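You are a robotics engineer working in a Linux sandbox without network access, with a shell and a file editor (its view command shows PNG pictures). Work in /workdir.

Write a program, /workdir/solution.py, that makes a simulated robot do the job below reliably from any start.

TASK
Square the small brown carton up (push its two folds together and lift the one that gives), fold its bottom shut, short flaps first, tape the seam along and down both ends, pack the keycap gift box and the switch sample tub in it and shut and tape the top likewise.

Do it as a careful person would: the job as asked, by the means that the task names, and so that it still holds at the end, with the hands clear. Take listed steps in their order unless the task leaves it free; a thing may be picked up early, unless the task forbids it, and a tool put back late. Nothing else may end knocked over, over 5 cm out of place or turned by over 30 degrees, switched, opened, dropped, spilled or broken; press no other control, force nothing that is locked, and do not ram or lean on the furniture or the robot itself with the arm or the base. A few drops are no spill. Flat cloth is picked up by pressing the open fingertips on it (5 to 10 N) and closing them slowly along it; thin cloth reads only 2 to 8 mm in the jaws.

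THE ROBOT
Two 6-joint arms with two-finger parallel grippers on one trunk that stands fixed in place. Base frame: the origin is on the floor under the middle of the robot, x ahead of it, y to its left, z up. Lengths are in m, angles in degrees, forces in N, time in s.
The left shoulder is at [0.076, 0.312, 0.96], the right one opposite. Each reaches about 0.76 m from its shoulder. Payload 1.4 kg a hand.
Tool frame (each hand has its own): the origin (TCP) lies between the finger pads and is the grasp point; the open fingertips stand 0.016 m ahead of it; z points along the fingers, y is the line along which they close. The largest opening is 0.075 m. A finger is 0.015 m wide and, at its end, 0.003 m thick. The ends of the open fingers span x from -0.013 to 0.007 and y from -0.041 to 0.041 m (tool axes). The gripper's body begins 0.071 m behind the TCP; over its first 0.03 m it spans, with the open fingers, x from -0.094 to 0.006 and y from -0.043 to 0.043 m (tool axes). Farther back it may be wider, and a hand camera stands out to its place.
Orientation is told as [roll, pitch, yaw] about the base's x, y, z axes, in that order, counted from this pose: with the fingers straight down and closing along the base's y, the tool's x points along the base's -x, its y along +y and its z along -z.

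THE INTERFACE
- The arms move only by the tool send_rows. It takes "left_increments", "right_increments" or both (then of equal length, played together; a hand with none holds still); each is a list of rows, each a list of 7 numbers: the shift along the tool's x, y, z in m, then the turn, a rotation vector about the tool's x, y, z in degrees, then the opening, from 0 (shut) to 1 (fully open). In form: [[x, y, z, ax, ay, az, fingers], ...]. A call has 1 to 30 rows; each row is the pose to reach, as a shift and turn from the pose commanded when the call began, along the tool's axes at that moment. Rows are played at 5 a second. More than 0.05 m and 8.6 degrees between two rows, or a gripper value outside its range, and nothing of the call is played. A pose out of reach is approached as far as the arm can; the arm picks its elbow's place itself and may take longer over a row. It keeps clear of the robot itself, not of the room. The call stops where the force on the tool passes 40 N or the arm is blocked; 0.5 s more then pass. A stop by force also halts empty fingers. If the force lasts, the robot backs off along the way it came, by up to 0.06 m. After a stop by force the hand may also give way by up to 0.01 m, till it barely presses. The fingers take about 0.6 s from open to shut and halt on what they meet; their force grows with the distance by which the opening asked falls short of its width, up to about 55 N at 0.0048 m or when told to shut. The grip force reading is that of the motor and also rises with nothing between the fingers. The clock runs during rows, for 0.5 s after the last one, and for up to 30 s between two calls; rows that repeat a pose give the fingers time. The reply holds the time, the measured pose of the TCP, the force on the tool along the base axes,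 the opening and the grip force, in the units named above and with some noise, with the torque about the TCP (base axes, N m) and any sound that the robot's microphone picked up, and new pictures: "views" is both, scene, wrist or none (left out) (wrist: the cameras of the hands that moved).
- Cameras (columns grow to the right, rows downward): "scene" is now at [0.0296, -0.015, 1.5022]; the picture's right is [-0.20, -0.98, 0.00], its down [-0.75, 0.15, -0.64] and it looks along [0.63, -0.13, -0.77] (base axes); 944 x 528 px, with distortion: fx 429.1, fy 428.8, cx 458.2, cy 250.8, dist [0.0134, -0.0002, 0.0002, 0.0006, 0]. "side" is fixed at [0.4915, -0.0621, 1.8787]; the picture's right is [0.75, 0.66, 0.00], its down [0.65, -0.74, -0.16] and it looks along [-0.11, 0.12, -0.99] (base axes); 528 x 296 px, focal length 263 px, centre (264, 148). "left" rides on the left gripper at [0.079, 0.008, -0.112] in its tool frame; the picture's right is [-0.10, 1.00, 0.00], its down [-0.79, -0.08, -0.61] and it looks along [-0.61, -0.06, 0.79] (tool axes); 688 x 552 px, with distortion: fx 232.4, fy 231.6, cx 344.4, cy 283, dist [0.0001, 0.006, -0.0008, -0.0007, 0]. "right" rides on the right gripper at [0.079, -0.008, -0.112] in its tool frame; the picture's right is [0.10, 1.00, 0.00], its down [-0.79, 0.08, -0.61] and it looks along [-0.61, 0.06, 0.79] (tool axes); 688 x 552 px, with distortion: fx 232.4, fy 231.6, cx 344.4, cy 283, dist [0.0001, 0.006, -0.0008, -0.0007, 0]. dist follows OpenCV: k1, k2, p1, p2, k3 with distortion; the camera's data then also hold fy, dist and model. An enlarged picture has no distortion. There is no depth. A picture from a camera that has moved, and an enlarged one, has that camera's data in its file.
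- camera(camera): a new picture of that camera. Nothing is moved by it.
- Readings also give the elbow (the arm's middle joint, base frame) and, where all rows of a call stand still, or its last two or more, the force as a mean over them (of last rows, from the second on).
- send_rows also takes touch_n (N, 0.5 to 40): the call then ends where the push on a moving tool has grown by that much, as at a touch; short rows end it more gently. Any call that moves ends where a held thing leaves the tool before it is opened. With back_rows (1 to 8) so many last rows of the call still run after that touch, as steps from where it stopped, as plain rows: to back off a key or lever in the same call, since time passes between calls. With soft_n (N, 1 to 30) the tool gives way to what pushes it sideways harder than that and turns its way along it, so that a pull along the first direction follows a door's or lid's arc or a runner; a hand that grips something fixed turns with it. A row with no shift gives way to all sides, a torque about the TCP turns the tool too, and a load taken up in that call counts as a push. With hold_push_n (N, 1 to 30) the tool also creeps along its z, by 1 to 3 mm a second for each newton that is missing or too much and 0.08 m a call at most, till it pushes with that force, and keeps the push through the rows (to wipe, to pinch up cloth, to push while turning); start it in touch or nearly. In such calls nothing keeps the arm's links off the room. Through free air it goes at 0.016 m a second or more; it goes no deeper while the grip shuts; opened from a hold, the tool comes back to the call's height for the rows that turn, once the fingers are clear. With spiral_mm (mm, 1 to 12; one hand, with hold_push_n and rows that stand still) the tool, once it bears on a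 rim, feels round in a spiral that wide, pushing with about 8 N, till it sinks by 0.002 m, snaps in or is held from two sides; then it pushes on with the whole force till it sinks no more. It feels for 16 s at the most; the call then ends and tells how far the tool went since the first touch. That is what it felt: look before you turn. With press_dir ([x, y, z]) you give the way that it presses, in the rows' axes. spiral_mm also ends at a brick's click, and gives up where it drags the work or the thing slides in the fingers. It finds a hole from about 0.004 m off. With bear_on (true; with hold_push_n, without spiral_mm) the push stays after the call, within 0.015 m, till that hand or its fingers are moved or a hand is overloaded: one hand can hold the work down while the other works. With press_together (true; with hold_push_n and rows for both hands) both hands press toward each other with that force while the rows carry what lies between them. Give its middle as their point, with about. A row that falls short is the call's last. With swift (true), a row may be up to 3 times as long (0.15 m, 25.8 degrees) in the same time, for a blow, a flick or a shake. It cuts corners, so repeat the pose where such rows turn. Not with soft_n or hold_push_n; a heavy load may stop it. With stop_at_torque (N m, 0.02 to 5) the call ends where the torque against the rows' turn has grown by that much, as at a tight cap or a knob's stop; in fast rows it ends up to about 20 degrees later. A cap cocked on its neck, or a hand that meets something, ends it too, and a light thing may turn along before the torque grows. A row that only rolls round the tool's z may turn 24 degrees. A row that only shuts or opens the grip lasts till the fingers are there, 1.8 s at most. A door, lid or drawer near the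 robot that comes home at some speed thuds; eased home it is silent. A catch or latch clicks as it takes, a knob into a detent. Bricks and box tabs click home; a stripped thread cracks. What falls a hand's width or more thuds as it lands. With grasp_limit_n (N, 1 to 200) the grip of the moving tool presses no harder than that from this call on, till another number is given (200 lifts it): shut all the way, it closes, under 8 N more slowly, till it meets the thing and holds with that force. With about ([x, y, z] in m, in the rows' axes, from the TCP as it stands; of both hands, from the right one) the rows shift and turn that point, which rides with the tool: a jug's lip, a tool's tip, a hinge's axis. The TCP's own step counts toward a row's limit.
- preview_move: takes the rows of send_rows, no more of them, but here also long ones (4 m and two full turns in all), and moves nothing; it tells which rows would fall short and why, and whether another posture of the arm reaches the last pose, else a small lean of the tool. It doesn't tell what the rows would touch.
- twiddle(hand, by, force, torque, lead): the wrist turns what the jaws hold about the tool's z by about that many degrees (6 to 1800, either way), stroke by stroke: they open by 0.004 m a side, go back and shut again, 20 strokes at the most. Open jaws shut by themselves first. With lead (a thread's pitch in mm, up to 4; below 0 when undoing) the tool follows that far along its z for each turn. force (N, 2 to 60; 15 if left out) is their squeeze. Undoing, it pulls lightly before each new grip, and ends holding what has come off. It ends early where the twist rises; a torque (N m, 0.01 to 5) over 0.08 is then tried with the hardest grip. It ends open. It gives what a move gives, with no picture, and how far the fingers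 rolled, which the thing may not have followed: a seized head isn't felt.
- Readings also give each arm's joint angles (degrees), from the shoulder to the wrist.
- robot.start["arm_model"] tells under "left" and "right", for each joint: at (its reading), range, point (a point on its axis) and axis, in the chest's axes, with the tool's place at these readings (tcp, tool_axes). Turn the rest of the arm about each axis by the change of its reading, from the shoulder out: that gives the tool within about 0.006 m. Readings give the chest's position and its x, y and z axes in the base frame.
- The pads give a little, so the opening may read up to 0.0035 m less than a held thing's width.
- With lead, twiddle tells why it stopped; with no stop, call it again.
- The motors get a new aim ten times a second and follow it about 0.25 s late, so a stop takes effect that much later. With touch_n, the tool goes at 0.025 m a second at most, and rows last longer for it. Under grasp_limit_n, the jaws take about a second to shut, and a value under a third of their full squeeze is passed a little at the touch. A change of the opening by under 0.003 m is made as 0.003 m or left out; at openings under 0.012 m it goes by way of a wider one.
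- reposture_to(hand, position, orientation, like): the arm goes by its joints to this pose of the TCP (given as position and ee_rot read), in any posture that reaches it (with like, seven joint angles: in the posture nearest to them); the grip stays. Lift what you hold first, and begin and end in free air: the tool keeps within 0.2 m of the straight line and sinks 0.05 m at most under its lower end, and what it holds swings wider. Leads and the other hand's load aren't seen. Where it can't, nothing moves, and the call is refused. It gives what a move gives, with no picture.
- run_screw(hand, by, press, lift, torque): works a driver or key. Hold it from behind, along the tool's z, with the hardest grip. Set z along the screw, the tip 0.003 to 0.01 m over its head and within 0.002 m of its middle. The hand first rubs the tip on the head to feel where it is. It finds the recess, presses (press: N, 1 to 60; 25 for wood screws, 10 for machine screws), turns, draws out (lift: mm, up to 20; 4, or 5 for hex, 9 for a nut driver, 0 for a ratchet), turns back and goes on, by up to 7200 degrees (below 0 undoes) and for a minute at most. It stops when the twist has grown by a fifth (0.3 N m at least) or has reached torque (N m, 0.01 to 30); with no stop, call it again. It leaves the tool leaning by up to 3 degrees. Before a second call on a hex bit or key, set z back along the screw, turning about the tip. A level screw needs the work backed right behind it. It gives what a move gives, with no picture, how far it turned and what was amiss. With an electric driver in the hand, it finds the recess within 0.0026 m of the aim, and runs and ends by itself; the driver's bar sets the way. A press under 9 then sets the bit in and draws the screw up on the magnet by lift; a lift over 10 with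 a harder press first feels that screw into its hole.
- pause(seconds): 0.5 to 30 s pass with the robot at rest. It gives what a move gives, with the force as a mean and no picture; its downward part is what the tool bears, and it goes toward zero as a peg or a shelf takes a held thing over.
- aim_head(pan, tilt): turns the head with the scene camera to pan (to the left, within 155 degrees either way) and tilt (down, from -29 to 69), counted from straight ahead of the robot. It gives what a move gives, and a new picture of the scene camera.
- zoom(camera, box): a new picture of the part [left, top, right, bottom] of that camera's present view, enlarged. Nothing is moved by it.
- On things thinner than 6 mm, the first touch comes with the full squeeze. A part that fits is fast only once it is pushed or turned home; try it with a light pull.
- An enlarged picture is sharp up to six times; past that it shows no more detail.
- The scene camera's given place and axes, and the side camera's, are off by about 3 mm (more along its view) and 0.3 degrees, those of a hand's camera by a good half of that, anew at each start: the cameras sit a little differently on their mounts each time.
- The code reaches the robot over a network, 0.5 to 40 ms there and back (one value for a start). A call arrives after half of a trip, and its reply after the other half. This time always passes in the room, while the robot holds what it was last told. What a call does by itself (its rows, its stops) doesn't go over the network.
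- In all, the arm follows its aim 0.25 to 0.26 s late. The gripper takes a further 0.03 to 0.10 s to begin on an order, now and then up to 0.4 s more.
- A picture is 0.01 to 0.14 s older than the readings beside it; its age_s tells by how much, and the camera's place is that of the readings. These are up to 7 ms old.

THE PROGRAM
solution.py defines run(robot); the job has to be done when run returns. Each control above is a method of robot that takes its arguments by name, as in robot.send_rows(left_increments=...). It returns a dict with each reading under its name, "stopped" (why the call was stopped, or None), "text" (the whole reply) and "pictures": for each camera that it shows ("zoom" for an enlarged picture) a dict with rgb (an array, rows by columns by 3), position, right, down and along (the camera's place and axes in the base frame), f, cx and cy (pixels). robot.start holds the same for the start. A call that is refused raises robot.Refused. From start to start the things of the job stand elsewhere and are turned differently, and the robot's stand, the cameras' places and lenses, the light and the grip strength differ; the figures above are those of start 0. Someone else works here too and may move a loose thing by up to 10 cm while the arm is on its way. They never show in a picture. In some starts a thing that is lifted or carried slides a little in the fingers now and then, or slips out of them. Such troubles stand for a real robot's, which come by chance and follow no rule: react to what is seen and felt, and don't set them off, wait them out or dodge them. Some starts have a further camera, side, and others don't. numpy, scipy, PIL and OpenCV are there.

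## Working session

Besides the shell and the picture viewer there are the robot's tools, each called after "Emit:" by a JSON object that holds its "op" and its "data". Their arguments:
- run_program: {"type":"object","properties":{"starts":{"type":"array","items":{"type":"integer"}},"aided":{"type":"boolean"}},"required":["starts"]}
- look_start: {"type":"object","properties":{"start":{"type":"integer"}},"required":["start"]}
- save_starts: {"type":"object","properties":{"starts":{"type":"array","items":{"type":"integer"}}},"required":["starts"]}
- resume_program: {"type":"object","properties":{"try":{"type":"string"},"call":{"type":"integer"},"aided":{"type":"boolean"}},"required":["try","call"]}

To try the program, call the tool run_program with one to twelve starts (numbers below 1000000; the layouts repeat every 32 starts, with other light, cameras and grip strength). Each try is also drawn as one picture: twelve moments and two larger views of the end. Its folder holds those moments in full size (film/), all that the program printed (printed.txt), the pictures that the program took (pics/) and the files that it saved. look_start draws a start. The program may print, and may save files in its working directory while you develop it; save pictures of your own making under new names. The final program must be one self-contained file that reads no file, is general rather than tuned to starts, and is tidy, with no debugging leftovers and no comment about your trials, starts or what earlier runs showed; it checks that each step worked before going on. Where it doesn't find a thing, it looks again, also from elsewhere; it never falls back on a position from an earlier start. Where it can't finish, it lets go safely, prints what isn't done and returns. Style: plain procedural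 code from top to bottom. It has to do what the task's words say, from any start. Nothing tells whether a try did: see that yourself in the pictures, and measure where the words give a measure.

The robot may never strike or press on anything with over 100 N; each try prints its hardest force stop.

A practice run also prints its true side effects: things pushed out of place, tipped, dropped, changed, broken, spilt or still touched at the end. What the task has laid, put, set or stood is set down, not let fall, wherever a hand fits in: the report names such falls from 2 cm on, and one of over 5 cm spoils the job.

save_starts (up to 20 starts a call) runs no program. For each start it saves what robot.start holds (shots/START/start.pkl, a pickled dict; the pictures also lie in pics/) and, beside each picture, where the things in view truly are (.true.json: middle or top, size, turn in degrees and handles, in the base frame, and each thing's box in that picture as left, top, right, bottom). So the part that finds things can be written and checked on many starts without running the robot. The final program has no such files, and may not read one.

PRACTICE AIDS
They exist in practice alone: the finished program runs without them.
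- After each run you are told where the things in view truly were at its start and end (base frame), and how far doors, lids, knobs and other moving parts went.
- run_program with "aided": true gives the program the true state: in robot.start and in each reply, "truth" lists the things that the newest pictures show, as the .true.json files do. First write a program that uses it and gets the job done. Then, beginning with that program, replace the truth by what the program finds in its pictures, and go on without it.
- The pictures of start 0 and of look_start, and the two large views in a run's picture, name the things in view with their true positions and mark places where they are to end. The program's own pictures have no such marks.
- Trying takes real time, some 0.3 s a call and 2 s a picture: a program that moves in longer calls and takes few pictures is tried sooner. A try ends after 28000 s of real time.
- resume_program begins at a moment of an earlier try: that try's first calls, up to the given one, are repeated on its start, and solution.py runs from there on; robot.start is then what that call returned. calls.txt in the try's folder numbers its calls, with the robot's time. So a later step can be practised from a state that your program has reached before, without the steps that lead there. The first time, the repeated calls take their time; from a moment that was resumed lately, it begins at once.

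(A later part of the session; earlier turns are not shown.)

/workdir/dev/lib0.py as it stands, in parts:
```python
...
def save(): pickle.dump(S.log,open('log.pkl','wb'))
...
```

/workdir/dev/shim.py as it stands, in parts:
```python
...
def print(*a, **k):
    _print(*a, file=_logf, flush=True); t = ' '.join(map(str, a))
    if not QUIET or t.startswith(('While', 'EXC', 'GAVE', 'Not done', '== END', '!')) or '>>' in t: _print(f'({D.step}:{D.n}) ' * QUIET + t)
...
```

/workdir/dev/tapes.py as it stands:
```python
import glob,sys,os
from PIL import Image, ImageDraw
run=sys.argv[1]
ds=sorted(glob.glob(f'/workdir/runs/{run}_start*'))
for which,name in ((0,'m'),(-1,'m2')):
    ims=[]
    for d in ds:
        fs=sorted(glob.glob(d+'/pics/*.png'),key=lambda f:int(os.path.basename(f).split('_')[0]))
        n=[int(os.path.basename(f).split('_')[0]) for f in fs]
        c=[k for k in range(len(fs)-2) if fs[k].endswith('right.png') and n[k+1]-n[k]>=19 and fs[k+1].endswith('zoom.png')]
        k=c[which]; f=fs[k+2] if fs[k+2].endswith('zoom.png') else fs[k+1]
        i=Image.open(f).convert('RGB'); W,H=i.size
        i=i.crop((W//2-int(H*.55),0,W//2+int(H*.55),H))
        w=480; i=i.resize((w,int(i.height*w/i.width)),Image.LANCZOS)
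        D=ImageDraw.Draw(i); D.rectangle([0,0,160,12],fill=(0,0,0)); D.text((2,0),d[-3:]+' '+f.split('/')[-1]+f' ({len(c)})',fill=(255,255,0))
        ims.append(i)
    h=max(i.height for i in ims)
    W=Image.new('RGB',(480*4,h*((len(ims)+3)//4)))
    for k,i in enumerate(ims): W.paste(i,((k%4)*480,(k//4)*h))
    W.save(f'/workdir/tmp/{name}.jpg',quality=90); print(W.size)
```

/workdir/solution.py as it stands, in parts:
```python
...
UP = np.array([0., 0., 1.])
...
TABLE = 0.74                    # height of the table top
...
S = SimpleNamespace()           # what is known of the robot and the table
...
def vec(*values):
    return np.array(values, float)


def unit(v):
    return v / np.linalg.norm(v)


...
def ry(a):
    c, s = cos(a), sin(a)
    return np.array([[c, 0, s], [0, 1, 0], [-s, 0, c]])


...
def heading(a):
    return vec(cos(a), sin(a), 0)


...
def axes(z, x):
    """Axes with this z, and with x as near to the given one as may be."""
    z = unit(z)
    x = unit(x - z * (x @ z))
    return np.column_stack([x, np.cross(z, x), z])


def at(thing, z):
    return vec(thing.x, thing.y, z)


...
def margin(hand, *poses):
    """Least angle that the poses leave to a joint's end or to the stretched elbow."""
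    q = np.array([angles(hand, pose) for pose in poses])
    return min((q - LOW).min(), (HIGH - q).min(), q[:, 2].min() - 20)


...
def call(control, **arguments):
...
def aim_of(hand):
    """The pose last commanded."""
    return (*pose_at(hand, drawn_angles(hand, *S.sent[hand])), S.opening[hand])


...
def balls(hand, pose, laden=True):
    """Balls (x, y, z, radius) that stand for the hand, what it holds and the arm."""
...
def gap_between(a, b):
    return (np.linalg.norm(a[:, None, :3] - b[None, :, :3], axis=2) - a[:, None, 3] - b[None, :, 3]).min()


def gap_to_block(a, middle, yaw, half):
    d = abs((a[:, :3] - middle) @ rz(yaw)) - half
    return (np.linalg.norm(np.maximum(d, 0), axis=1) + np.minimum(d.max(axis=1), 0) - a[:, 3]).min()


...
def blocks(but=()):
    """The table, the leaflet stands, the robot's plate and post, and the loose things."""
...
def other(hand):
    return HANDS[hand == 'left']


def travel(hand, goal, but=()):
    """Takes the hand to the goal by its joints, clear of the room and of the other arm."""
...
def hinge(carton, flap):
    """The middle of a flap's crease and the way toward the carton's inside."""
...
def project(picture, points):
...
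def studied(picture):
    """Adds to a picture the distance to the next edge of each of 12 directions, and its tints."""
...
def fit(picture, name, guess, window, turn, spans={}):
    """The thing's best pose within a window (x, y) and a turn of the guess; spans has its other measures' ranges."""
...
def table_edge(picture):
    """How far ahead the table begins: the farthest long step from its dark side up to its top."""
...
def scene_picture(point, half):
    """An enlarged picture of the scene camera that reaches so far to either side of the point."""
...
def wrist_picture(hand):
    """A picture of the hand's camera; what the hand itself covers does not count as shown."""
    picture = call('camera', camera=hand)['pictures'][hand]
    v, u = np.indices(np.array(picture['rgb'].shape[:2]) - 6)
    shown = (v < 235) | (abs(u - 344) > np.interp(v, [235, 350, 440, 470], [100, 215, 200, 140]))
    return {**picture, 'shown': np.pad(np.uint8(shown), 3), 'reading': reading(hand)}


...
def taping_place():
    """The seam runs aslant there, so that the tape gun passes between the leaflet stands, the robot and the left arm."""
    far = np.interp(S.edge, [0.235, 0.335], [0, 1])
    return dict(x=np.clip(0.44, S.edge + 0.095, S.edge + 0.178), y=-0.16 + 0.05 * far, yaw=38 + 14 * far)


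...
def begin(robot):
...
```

```bash
cd /workdir; python3 - <<'E'
import glob,os
from PIL import Image, ImageDraw
ims=[]
for s in range(154,166):
    i=Image.open(f'runs/119_start{s}/film.png').convert('RGB').crop((640,600,1280,1000))
    D=ImageDraw.Draw(i); D.text((2,0),f'{s}',fill=(255,255,0))
    ims.append(i)
W=Image.new('RGB',(640*3,400*4))
for k,i in enumerate(ims): W.paste(i,((k%3)*640,(k//3)*400))
W.save('tmp/m.jpg',quality=90); print(W.size)
E
cat dev/xends.py; cat dev/b.py; for s in $(seq 154 165); do tail -1 runs/119_start$s/calls.txt; done
```

```text
(1920, 1600)
def look_at(hand, point, normal):
    ch=np.random.default_rng(0); best=None; ob=blocks(); oa=balls(other(hand), aim_of(other(hand)))
    for _ in range(6000):
        d=unit(normal+ch.normal(size=3)*0.5+0.4*UP); eye=point+ch.uniform(0.12,0.22)*d
        C=axes(-d+ch.normal(size=3)*0.45, ch.normal(size=3)); R=C@ry(37.6); p=eye-R@vec(0.079,0,-0.112)
        if (C.T@unit(point-eye))[0]>0.3 and d@normal>0.4 and margin(hand,(p,R))>6:
            a=balls(hand,(p,R,1))
            if min(gap_between(a,oa),*(gap_to_block(a,*b) for b in ob))>0.02:
                w=d@normal-3*np.linalg.norm(eye-point)
                if best is None or w>best[0]: best=w,(p,R,1)
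    if best: travel(hand,best[1])
    pic=corrected(hand,wrist_picture(hand)); return pic
def ends(tag):
    carton=find('carton'); top=hinge(carton,'far')[0][2]; out=[]
    for hand in HANDS:
        n=SIDE[hand]*heading(carton.yaw+90); c=at(carton,top-0.05)+0.1136*n; pic=look_at(hand,c,n)
        u,v=np.meshgrid(np.arange(-0.09,0.09,0.0004),np.arange(0.065,-0.065,-0.0004)); P=c+u[...,None]*np.cross(UP,n)+v[...,None]*UP
        out.append(cv2.remap(pic['rgb'],np.float32(project(pic,P)),None,cv2.INTER_CUBIC)); stand_by(hand)
    pic=scene_picture(at(carton,top),0.2); u,v=np.meshgrid(np.arange(-0.13,0.13,0.0004),np.arange(0.065,-0.065,-0.0004))
    out.insert(1,cv2.remap(pic['rgb'],np.float32(project(pic,at(carton,top)-u[...,None]*heading(carton.yaw+90)+v[...,None]*heading(carton.yaw))),None,cv2.INTER_CUBIC))
    cv2.imwrite(f'ends_{tag}.jpg',np.hstack(out)[...,::-1])
STEPS=tuple((w,(lambda f=f,i=i:(f(),ends(i))) if f is shut_and_tape else f) for i,(w,f) in enumerate(STEPS))
"""b.py [final] [FIRST=..] [LAST=..] [TRIES=1] [from RUN CALL] [extra.py]  -> solution.py"""
import sys,glob,pickle,base64,os
def rundir(n):
    d=sorted(glob.glob('/workdir/runs/*')); n=str(n).split('_')
    return [x for x in d if int(os.path.basename(x).split('_')[0])==int(n[0]) and (len(n)==1 or x.endswith('start'+n[1]))][0]
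def source(): return '\n\n'.join(open(f).read() for f in sorted(glob.glob('/workdir/src/*.py')))
if __name__=='__main__':
    a=sys.argv[1:]; s=source()
    if 'final' not in a:
        s+=open('/workdir/dev/shim.py').read()
        for i,x in enumerate(a):
            if '=' in x: s+=x+'\n'
            if x.endswith('.py'): s+=open('/workdir/dev/'+x).read()
            if x=='from':
                n=int(a[i+2]); s+=f"RESUME=({n},{base64.b64encode(pickle.load(open(rundir(a[i+1])+'/log.pkl','rb'))[1][n])!r})\n"
    compile(s,'solution.py','exec'); open('/workdir/solution.py','w').write(s)
540 1066.1 s zoom
513 998.1 s zoom
520 1026.5 s zoom
527 1062.0 s zoom
524 1028.2 s zoom
529 1049.6 s zoom
516 1012.0 s zoom
522 1030.3 s zoom
496 979.1 s zoom
513 1019.0 s zoom
522 1026.8 s zoom
582 1131.3 s zoom
```

View /workdir/tmp/m.jpg

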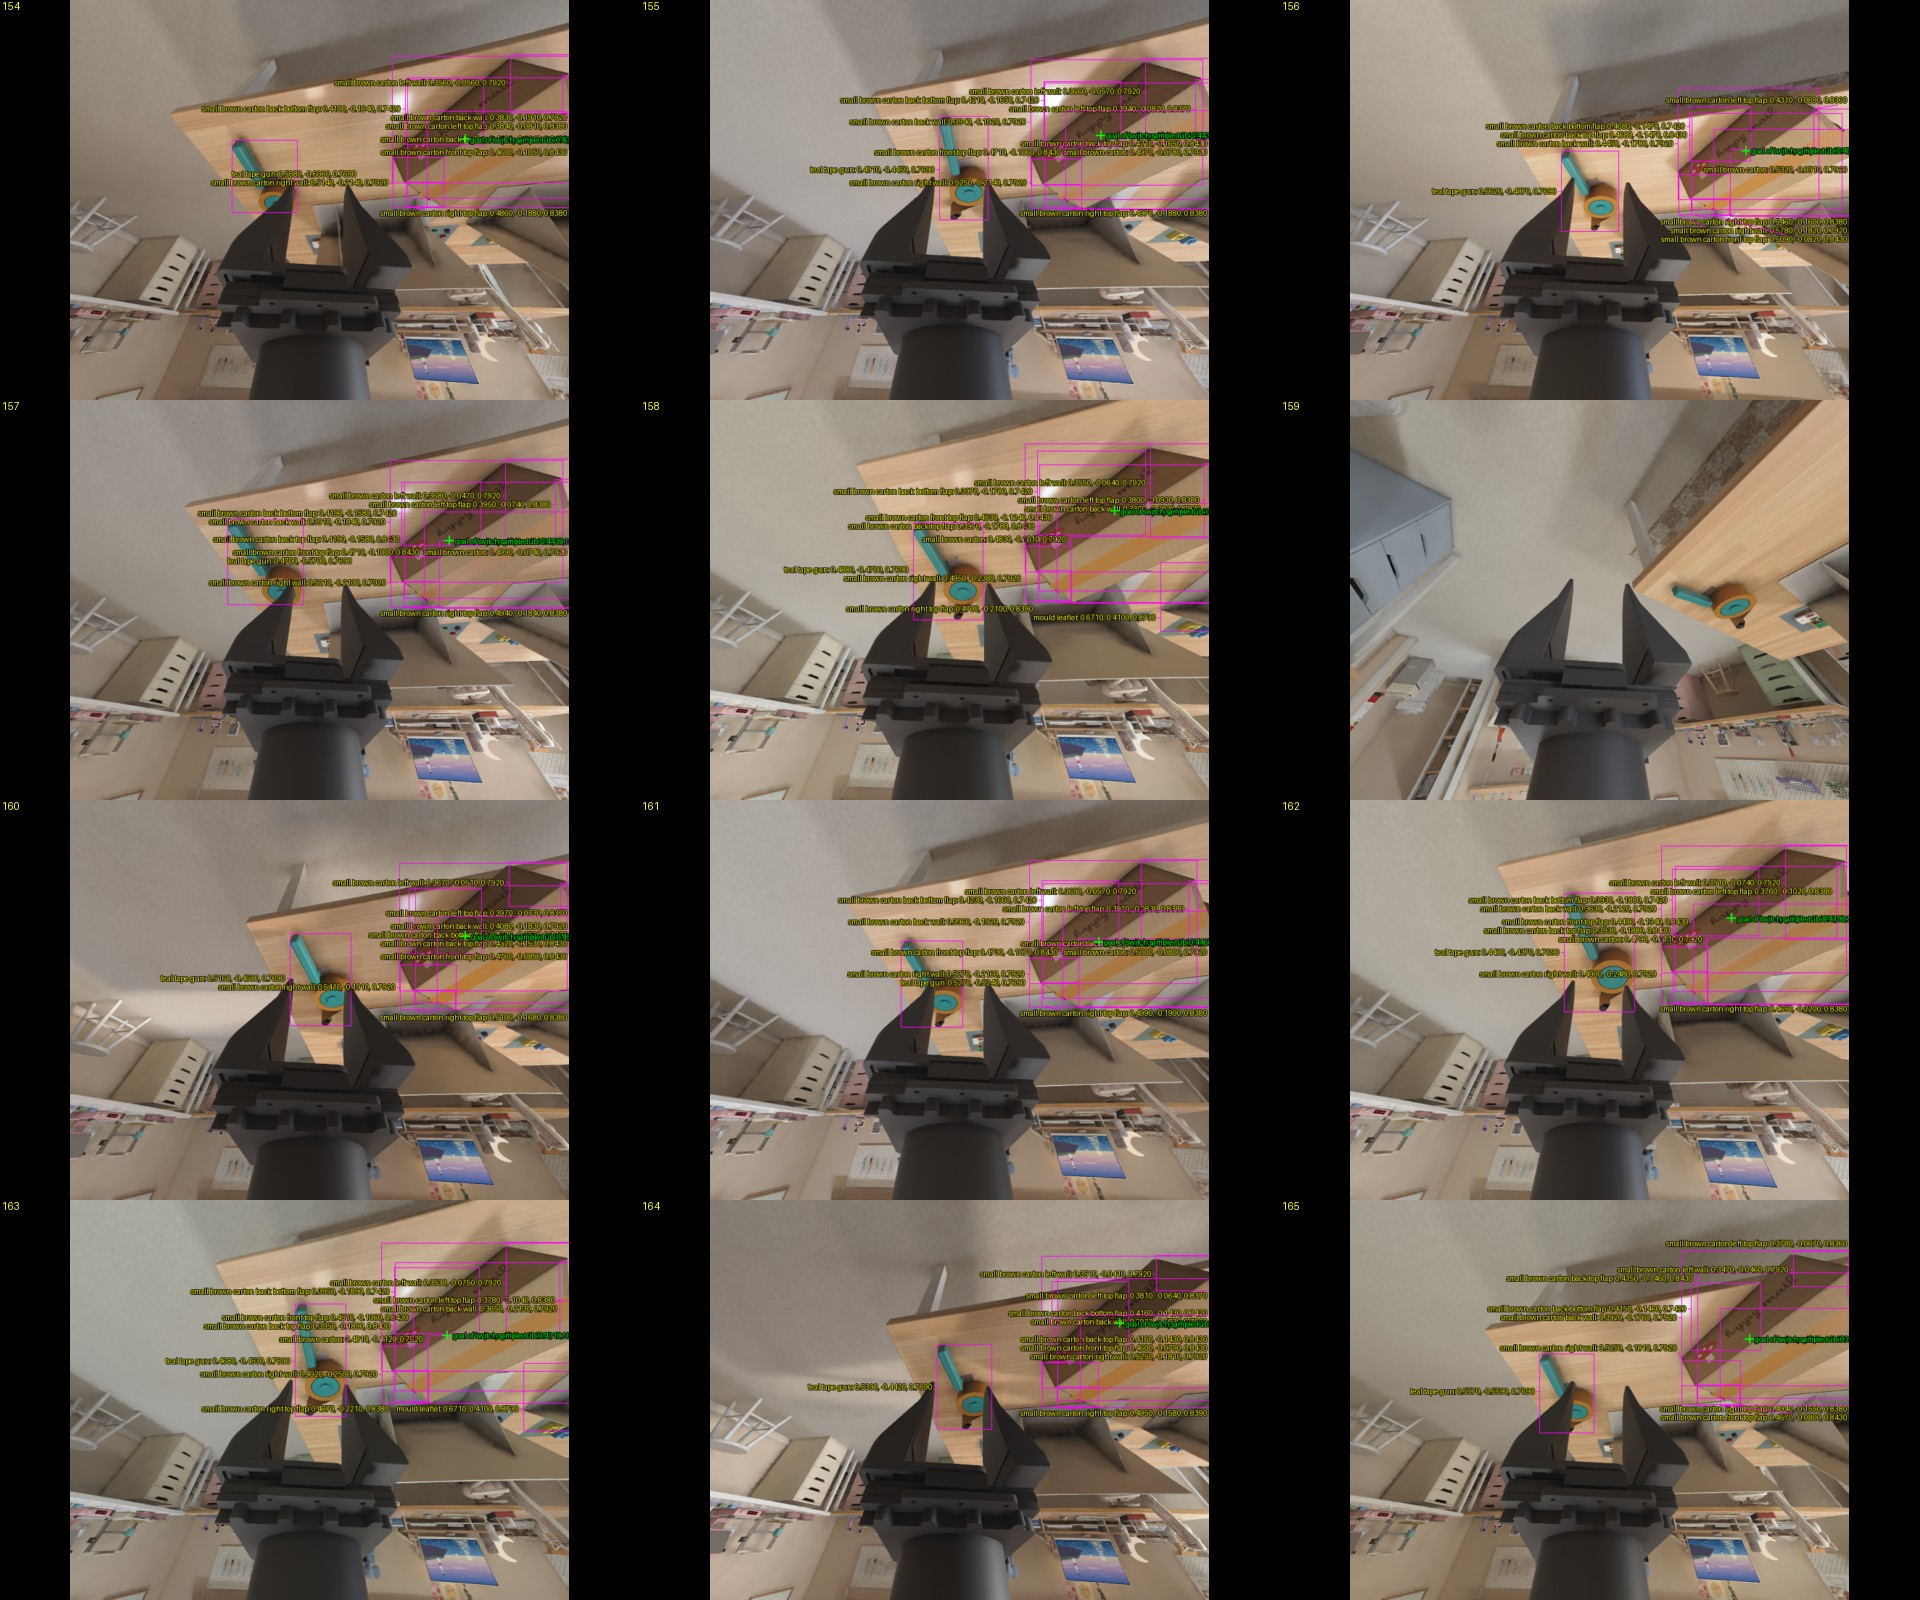

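```bash
cd /workdir; cat dev/shim.py; grep -n "^def " src/a_base.py src/b_vision.py src/c_steps.py | cut -d: -f3 | tr '\n' ' '; echo; sed -n '/^def survey/,/^def /p' src/c_steps.py; sed -n '/^def blocks/,/^def /p;/^def block_of/,/^def /p;/^def travel/,/^def /p;/^def stand_by/,/^def /p;/^def find/,/^def /p;/^def sighting/,/^def /p;/^def taping_place/,/^def /p' src/*.py
```

```text
# ======== DEV SHIM
import pickle, time, base64, traceback
np.set_printoptions(precision=4, suppress=True, linewidth=200)
D = SimpleNamespace(n=0, log=[], known={}, states={}, step=0, pics=0, after={})
LONG = {'carton': 'small brown carton', 'gift box': 'keycap gift box', 'tub': 'switch sample tub', 'gun': 'teal tape gun'}
_call, _sighting, _solve = call, sighting, solve_error
_print, QUIET, _logf = print, False, open('log.txt', 'w')
def print(*a, **k):
    _print(*a, file=_logf, flush=True); t = ' '.join(map(str, a))
    if not QUIET or t.startswith(('While', 'EXC', 'GAVE', 'Not done', '== END', '!')) or '>>' in t: _print(f'({D.step}:{D.n}) ' * QUIET + t)
def state():
    d = {k: v for k, v in vars(S).items() if k not in ('robot', 'reply', 'head')}
    if hasattr(S, 'head'): d['head'] = {**S.head, 'rgb': S.head['rgb'].shape}
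    return pickle.dumps((d, D.step, D.known))
def call(control, **kw):
    D.states[D.n] = D.states.get(D.n) or state()
    t0 = time.time(); D.n += 1; r = _call(control, **kw)
    D.known.update({t['name']: {**t, 'n': D.n} for t in r.get('truth') or [] if 'shirt' not in t['name']})
    D.log.append((D.n, control, kw, {k: v for k, v in r.items() if k != 'pictures'}, time.time() - t0, [f.name for f in traceback.extract_stack()[-6:-1]]))
    odd = [l[:200] for l in r['text'].split('\n') if l.startswith(('stopped', 'the ', 'left hand', 'right hand')) and 'stops so far' not in l]
    if odd and not r.get('stopped'): print(f'[{D.n}] >>', odd)
    return r
def status():
    return ' '.join(''.join(w[0] for w in n.replace('back', 'K').split()[3:]) + f"={t['now']:.0f}" for n, t in sorted(D.known.items(), key=lambda a: a[0].split()[::-1]) if 'moves' in t and abs(t['now']) > 1.5)
def true_of(name):
    t = D.known.get(LONG[name])
    if not t or t['n'] != D.n: return ''
    c, yaw = np.array(t['centre']), t['yaw']
    if name == 'carton':
        w = D.known.get('small brown carton left wall', {}).get('now', 2); yaw += 90; g = S.things['carton']
        if g.lying and not g.sealed: c = c - 0.075 * cos(w) * heading(yaw + 90)
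        elif not g.lying:
            if g.sealed: yaw += 180
            c = c + 0.0768 * heading(yaw - (90 - w)); yaw = wrap(yaw, 180)
    return f" T {c[0]*1000:.0f},{c[1]*1000:.0f},{c[2]*1000:.0f} y{yaw:.0f}" + (f" t{t['tilt']}" if t['tilt'] else '') + (' ' + status() if name == 'carton' else '')
_fit = fit
def fit(picture, name, guess, window, turn, spans={}):
    t = _fit(picture, name, guess, window, turn, spans); D.log.append((D.n, 'fit', name, guess, t, spans, picture['shown'].shape, cv2.imencode('.png', picture['shown'])[1], {k: picture[k] for k in ('position', 'right', 'down', 'along')}, S.edge))
    if name in S.things or name != 'carton': tr = true_of(name)
    else: tr = ''
    print(f"[{D.n}] {'w ' if 'reading' in picture else ''}{name} {t.x*1000:.0f},{t.y*1000:.0f} y{t.yaw:.0f}", *(f'{k[0]}{getattr(t, k):.0f}' for k in spans), f"v{t.in_view:.2f} e{t.edges:.2f} c{t.colour:.2f}".replace('0.', '.') + tr)
    return t
def solve_error(hand, views, scene):
    m = _solve(hand, views, scene); print(hand, (S.error[hand] * np.repeat([1, 1000, 1], [6, 6, 2])).round(1), round(m, 2)); return m
def show(tag, *hands):
    f = lambda v, n=0: ','.join(f'{x:.{n}f}' for x in v)
    for h in hands: print(f"[{D.n}] {tag} {h[0]} tip={f(tip_of(h)*1000)} d={f((tool(h)[0]-aim_of(h)[0])*1000)} F={f(S.reply[h+'_wrist_force'])} o={jaws(h)*1000:.1f}")
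def peek(tag='', cam='scene'):
    call('camera', camera=cam); print(f'[{D.n}] {tag}', true_of('carton'))
FIRST, LAST, RESUME, BODY, TRIES, EVERY, CAMS, STOP, BOX = 0, 99, None, None, 3, 1, [], 9999, [300,150,660,352]
def run(robot):
    begin(robot); first = FIRST
    if RESUME:
        D.n, blob = RESUME; d, step, D.known = pickle.loads(base64.b64decode(blob)); vars(S).update(d); first = FIRST or step
        S.head = {**S.head, 'rgb': np.zeros(S.head['rgb'], np.uint8)}
    try:
        if BODY: S.tries = 0; BODY()
        for D.step in range(first, min(LAST + 1, len(STEPS))):
            words, step = STEPS[D.step]; D.states[D.n] = state(); print(f"== {D.step} [{D.n}] t{S.reply['t']:.0f} {words}")
            if TRIES == 1: S.tries = 0; step()
            elif not attempt(words, step): print('GAVE UP'); break
            if D.step in (10, 11, 12) and all(LONG[n] in D.known for n in LONG):
                t = D.known[LONG['carton']]; Y = rz(t['yaw'] + 90); c = np.array(t['centre']) - 0.0768 * Y[:, 0]
                if D.step == 12: print('! in carton', *(f"{n} {(1000 * Y.T @ (np.array(D.known[LONG[n]]['centre']) - c)).round()} y{wrap(D.known[LONG[n]]['yaw'] - t['yaw'], 180):.0f} n{D.known[LONG[n]]['n']}" for n in ITEMS), status())
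        else: D.step += 1; print(f"== END [{D.n}] t{S.reply['t']:.0f}")
    except Exception as e:
        print('EXC', repr(e), [f'{f.name}:{f.lineno}' for f in traceback.extract_tb(e.__traceback__)][1:])
    finally:
        D.states[D.n] = state(); pickle.dump((D.log, D.states), open('log.pkl', 'wb'))
def check(good, complaint) def vec(*values) def unit(v) def sin(a) def cos(a) def rx(a) def ry(a) def rz(a) def turn_by(rotvec) def turn_of(R) def rpy(roll, pitch, yaw) def heading(a) def bearing(v) def wrap(a, period=360) def axes(z, x) def at(thing, z) def changed(thing, **values) def shoulder(hand) def drawn_pose(hand, q) def drawn_angles(hand, p, R) def pose_at(hand, q) def angles(hand, pose) def margin(hand, *poses) def jacobian(hand, q) def loaded(hand, pose, *loads) def fingertips(hand, tip, R, force=np.zeros(3), opening=0) def leaned(hand, tip, R, spare=12) def shifted(pose, by=0, back=0, opening=None) def raised(hand, pose, by) def reading(hand) def tool(hand) def tip_of(hand) def jaws(hand) def call(control, **arguments) def aim_of(hand) def send(rows, **options) def move(ways, step=0.03, turn=7, **options) def set_jaws(hand, opening, **options) def balls(hand, pose, laden=True) def gap_between(a, b) def gap_to_block(a, middle, yaw, half) def block_of(name) def blocks(but=()) def other(hand) def travel(hand, goal, but=()) def park(*hands) def aside(hand) def stand_by(*hands) def carton_frame(carton) def hinge(carton, flap) def carton_faces(carton) def disc(middle, radius) def tub_outline(tub, eye) def model(name, thing, eye) def project(picture, points) def colours(picture, blur) def lookup(image, uv) def ground(xs, ys) def studied(picture) def likeness(picture, tint) def samples(picture, faces, reach) def agreement(picture, name, thing, reach, shifts=np.zeros((1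, 3))) def altered(thing, key, value) def refined(picture, name, thing, free, reaches) def fit(picture, name, guess, window, turn, spans={}) def plain_to_see(name, thing) def table_edge(picture) def scene_picture(point, half) def wrist_picture(hand) def corrected(hand, picture, slack=np.zeros(6)) def is_round(name, thing) def sighting(name, hand=None, turn=16, **spans) def fallen(name) def find(name, **spans) def seen_inside(carton, name, guess) def recognise(*guesses) def apart(a, b) def check_unmoved(name) def from_above(picture, points) def detail(image, shown) def mismatch(view, points, seen, shown) def solve_error(hand, views, scene) def viewpoints(hand, count=8) def survey() def work_place() def taping_place() def clearance(hand, pose, but=()) def shut_on(hand, what, force, least, most) def holds(hand) def take_along(hand, name, points) def release(hand, opening) def lower(hand, most) def corners_of(name) def item_grip(name, thing, turn, lean=0, tilt=0) def best_grip(name, thing, leans, tilts, present=()) def pick_up(name, leans, tilts) def put_down(name, place) def squaring_place() def right_side(name) def handy(name) def set_aside(name) def make_room() def slid_to(place, near, turn) def fold_line(carton) def rising_fold(crease, right, shear) def anchor(crease, yaw, shear, push=0, press=0) def crack_open(carton, push, height) def fork(crease, yaw, shear, up=None, back=0, press=None) def open_out(carton, hold) def square_up() def on_flap(crease, M, slant, opening=0) def stand_up() def drag_to(place) def turn_for_taping() def on_fold(hand, carton, style, angle, radius, out=0, force=0) def fold_pair(carton, styles, top, hold, radius, force, steadying=()) def break_crease(carton, flap) def broken_in(flaps, **spans) def slide_gift_box(carton, hand) def fold_short_flaps()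 def astride_seam(carton, opening, up=0, force=0) def beside_seam(carton, up=0, force=0) def fold_long_flaps() def hold_shut(carton) 
def survey():
    """Finds the table's edge and the four things, and learns from the flat carton how far off each arm is."""
    park(*HANDS)
    S.head = call('aim_head', pan=-10, tilt=58)['pictures']['scene']
    before = scene_picture(vec(0.42, -0.17, TABLE), 0.62)
    S.edge = table_edge(before)
    flat = dict(shear=2, lying=True, sealed=False, far=0, left=0, near=0, right=0)
    searches = {'carton': (SimpleNamespace(x=0.45, y=-0.17, yaw=0, **flat), (0.17, 0.25), 36),
                'gift box': (SimpleNamespace(x=0.48, y=0.12, yaw=0, side=1), (0.25, 0.28), 88),
                'tub': (SimpleNamespace(x=0.48, y=0.12, yaw=0, side=1), (0.25, 0.28), 0),
                'gun': (SimpleNamespace(x=0.53, y=-0.5, yaw=5, side=1), (0.18, 0.2), 32)}
    picture = studied(before)
    S.things = {name: fit(picture, name, *search) for name, search in searches.items()}
    for name, thing in S.things.items():
        if not plain_to_see(name, thing):
            find(name)
    views = {hand: [] for hand in HANDS}
    for hand in HANDS:
        for pose in viewpoints(hand):
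            travel(hand, pose)
            views[hand].append(wrist_picture(hand))
        park(hand)
    carton = S.things['carton']
    check(apart(carton, find('carton')) < 0.005, 'the carton has been moved')
    for hand in HANDS:
        S.error[hand] = np.zeros(14)
        check(solve_error(hand, views[hand], before) > 0.35, f"the {hand} camera's pictures do not match the scene camera's")


def work_place():
def block_of(name):
    """A block (middle, yaw, half size) round one of the things on the table."""
    thing = S.things[name]
    if name != 'carton':
        return at(thing, TABLE + SIZE[name][2] / 2), thing.yaw, np.array(SIZE[name]) / 2
    corners = np.vstack(carton_faces(thing)) @ rz(thing.yaw)
    return rz(thing.yaw) @ (corners.max(axis=0) + corners.min(axis=0)) / 2, thing.yaw, np.ptp(corners, axis=0) / 2


def blocks(but=()):
def blocks(but=()):
    """The table, the leaflet stands, the robot's plate and post, and the loose things."""
    low = max([S.edge + FREE_DEPTH] + [thing.x + 0.045 for thing in S.things.values()])
    steps = ((S.edge, 0.66, TABLE), (low, TABLE, 0.8), (low + 0.025, 0.8, 0.87), (S.edge + 0.395, 0.87, 0.965), (S.edge + 0.38, 0.965, 1.005))
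    fixed = [(vec(x + 0.5, 0, (foot + top) / 2), 0, vec(0.5, 2, (top - foot) / 2)) for x, foot, top in steps]
    fixed += [(vec(0, 0, 0.85), 0, vec(0.155, 0.41, 0.043)), (vec(-0.042, 0, 1.3), 0, vec(0.027, 0.027, 0.4))]
    return fixed + [block_of(name) for name in S.things if name not in but]


def other(hand):
def travel(hand, goal, but=()):
    """Takes the hand to the goal by its joints, clear of the room and of the other arm."""
    check(margin(hand, goal) > 0, f'the {hand} hand cannot reach')
    start, obstacles, other_arm = aim_of(hand), blocks(but), balls(other(hand), aim_of(other(hand)))
    ends = [angles(hand, start), angles(hand, goal)]

    def clearance(pose):
        a = balls(hand, (*pose[:2], max(start[2], goal[2])))
        return min(gap_between(a, other_arm) - 0.02, *(gap_to_block(a, *block) for block in obstacles))

    tight = [(pose[0], clearance(pose) - 0.003) for pose in (start, goal)]

    def free(q0, q1):
        poses = (pose_at(hand, q) for q in np.linspace(q0, q1, int(abs(q1 - q0).max() / 4) + 2)[1:])
        return all(clearance(pose) > min(0.03, *(gap + 0.15 * np.linalg.norm(pose[0] - p) for p, gap in tight))
                   and margin(hand, pose) > -1 for pose in poses)

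    way = ends if free(*ends) else None
    trees, chance = [[ends[0]], [ends[1]]], np.random.default_rng(0)
    for i in range(400):
        if way is not None:
            break
        k = i % 2
        q = ends[k] + (0.3 + 0.01 * i) * (vec(0, -18, 4, 0, 0, 0) + chance.normal(size=6) * vec(10, 12, 15, 15, 12, 8))
        q = np.clip(q, np.maximum(LOW + 6, [-90, -90, 26, -90, 0, -180]), HIGH - 6)
        if free(ends[k], q):
            trees[k].append(q)
            way = next(([ends[k], q, far, ends[1 - k]][::1 - 2 * k] for far in trees[1 - k][:8] if free(q, far)), None)
    check(way is not None, f'there is no free way for the {hand} hand')
    rows = []
    for q0, q1 in zip(way, way[1:]):
        pace = max(np.linalg.norm((jacobian(hand, q) @ (q1 - q0) / vec(*[0.04] * 3, *[7.5] * 3)).reshape(2, 3), axis=1).max()
                   for q in np.linspace(q0, q1, 5))
        rows += [pose_at(hand, q) for q in np.linspace(q0, q1, int(pace) + 2)[1:]]
    send({hand: [(*pose, np.interp(i, [-1, min(2, len(rows) - 1)], [start[2], goal[2]])) for i, pose in enumerate(rows)]})
    if not S.load[hand] and np.linalg.norm(tool(hand)[0] - goal[0]) > 0.009:
        S.sent[hand] = reading(hand)
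        move({hand: [goal]}, step=0.01)


def park(*hands):
def stand_by(*hands):
    """Takes the hands up and aside, clear of the carton."""
    for hand in hands:
        if not aside(hand):
            travel(hand, (vec(0.3, 0.42 * SIDE[hand], 1.02), rpy(0, -12, 15 * SIDE[hand]), S.opening[hand]))
# ---------------------------------------------------------------- models of the things

ITEMS = ('gift box', 'tub')
FLAPS = ('far', 'left', 'near', 'right')
ROLLER, ROLL = vec(0.142, -0.050, 0), vec(0.036, 0.009, 0)      # in the gun's axes, from its middle

# Tints, log(red / green) and log(green / blue), counted from the table's, and their spread.
TINTS = {'card': (0.015, 0.05, 0.1), 'green': (-0.26, -0.03, 0.09), 'white': (-0.16, -0.2, 0.07),
         'yellow': (-0.07, 0.28, 0.17), 'teal': (-0.95, -0.2, 0.3)}


def carton_frame(carton):
def sighting(name, hand=None, turn=16, **spans):
    """The thing as the scene camera or a hand's camera shows it near where it is believed to be, else None."""
    guess = S.things[name]
    picture = corrected(hand, wrist_picture(hand)) if hand else scene_picture(at(guess, TABLE + 0.05), 0.42)
    thing = fit(studied(picture), name, guess, (0.115, 0.115), 0 if is_round(name, guess) else 88 if name in ITEMS else turn, spans)
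    return thing if plain_to_see(name, thing) else None


def fallen(name):
def find(name, **spans):
    """Looks for a thing with the scene camera; failing that, again with the arms away, then with a hand's camera."""
    thing = sighting(name, **spans)
    if thing is None or thing.in_view < 0.6:
        park(*HANDS)
        thing = sighting(name, turn=48, **spans)
    if name != 'carton' and (thing is None or thing.edges < 0.68):
        thing = fallen(name)
    if thing is None:
        hand = HANDS[int(S.things[name].y < 0)]
        way = bearing(at(S.things[name], 0) - shoulder(hand))
        travel(hand, (shoulder(hand) + 0.27 * heading(way) + 0.05 * UP, rpy(0, -8, way), S.opening[hand]))
        thing = sighting(name, hand, turn=48, **spans)
    check(thing, f'the {name} is not to be seen')
    S.things[name] = thing
    return thing


def seen_inside(carton, name, guess):
def taping_place():
    """The seam runs aslant there, so that the tape gun passes between the leaflet stands, the robot and the left arm."""
    far = np.interp(S.edge, [0.235, 0.335], [0, 1])
    return dict(x=np.clip(0.44, S.edge + 0.095, S.edge + 0.178), y=-0.16 + 0.05 * far, yaw=38 + 14 * far)


def clearance(hand, pose, but=()):
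```

```bash
cd /workdir; cat > dev/xfar.py <<'E'


def look_at(hand, point, normal):
    ch=np.random.default_rng(0); best=None; ob=blocks(); oa=balls(other(hand), aim_of(other(hand)))
    for _ in range(12000):
        d=unit(normal+ch.normal(size=3)*0.6+0.4*UP); eye=point+ch.uniform(0.12,0.26)*d
        C=axes(-d+ch.normal(size=3)*0.45, ch.normal(size=3)); R=C@ry(37.6); p=eye-R@vec(0.079,0,-0.112)
        if (C.T@unit(point-eye))[0]>0.25 and (C.T@unit(point-eye))[2]>0.6 and d@normal>0.35 and margin(hand,(p,R))>6:
            a=balls(hand,(p,R,1))
            if min(gap_between(a,oa),*(gap_to_block(a,*b) for b in ob))>0.035:
                w=d@normal-3*np.linalg.norm(eye-point)
                if best is None or w>best[0]: best=w,(p,R,1)
    if best: travel(hand,best[1])
    else: print('no view')
    return wrist_picture(hand)
def run(robot):
    begin(robot)
    S.head = call('aim_head', pan=-10, tilt=58)['pictures']['scene']
    before = scene_picture(vec(0.42, -0.17, TABLE), 0.62)
    S.edge = table_edge(before); picture = studied(before)
    shut = dict(shear=90, lying=False, sealed=True, far=90, left=90, near=90, right=90)
    S.things = {}
    S.things['carton'] = carton = fit(picture, 'carton', SimpleNamespace(**taping_place(), **shut), (0.08, 0.08), 20)
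    S.things['gun'] = fit(picture, 'gun', SimpleNamespace(x=0.53, y=-0.5, yaw=5, side=1), (0.18, 0.2), 32)
    top=hinge(carton,'far')[0][2]; n=-heading(carton.yaw+90); c=at(carton,top-0.05)+0.1136*n
    pic=look_at('right',c,n)
    u,v=np.meshgrid(np.arange(-0.13,0.13,0.0005),np.arange(0.1,-0.1,-0.0005)); P=c+u[...,None]*np.cross(UP,n)+v[...,None]*UP
    cv2.imwrite('far_end.jpg',cv2.remap(pic['rgb'],np.float32(project(pic,P)),None,cv2.INTER_CUBIC)[...,::-1])
E
cat tmp/final_119.py dev/xfar.py > solution.py; python3 -c "compile(open('solution.py').read(),'s','exec')"
```

```text
(no output)
```

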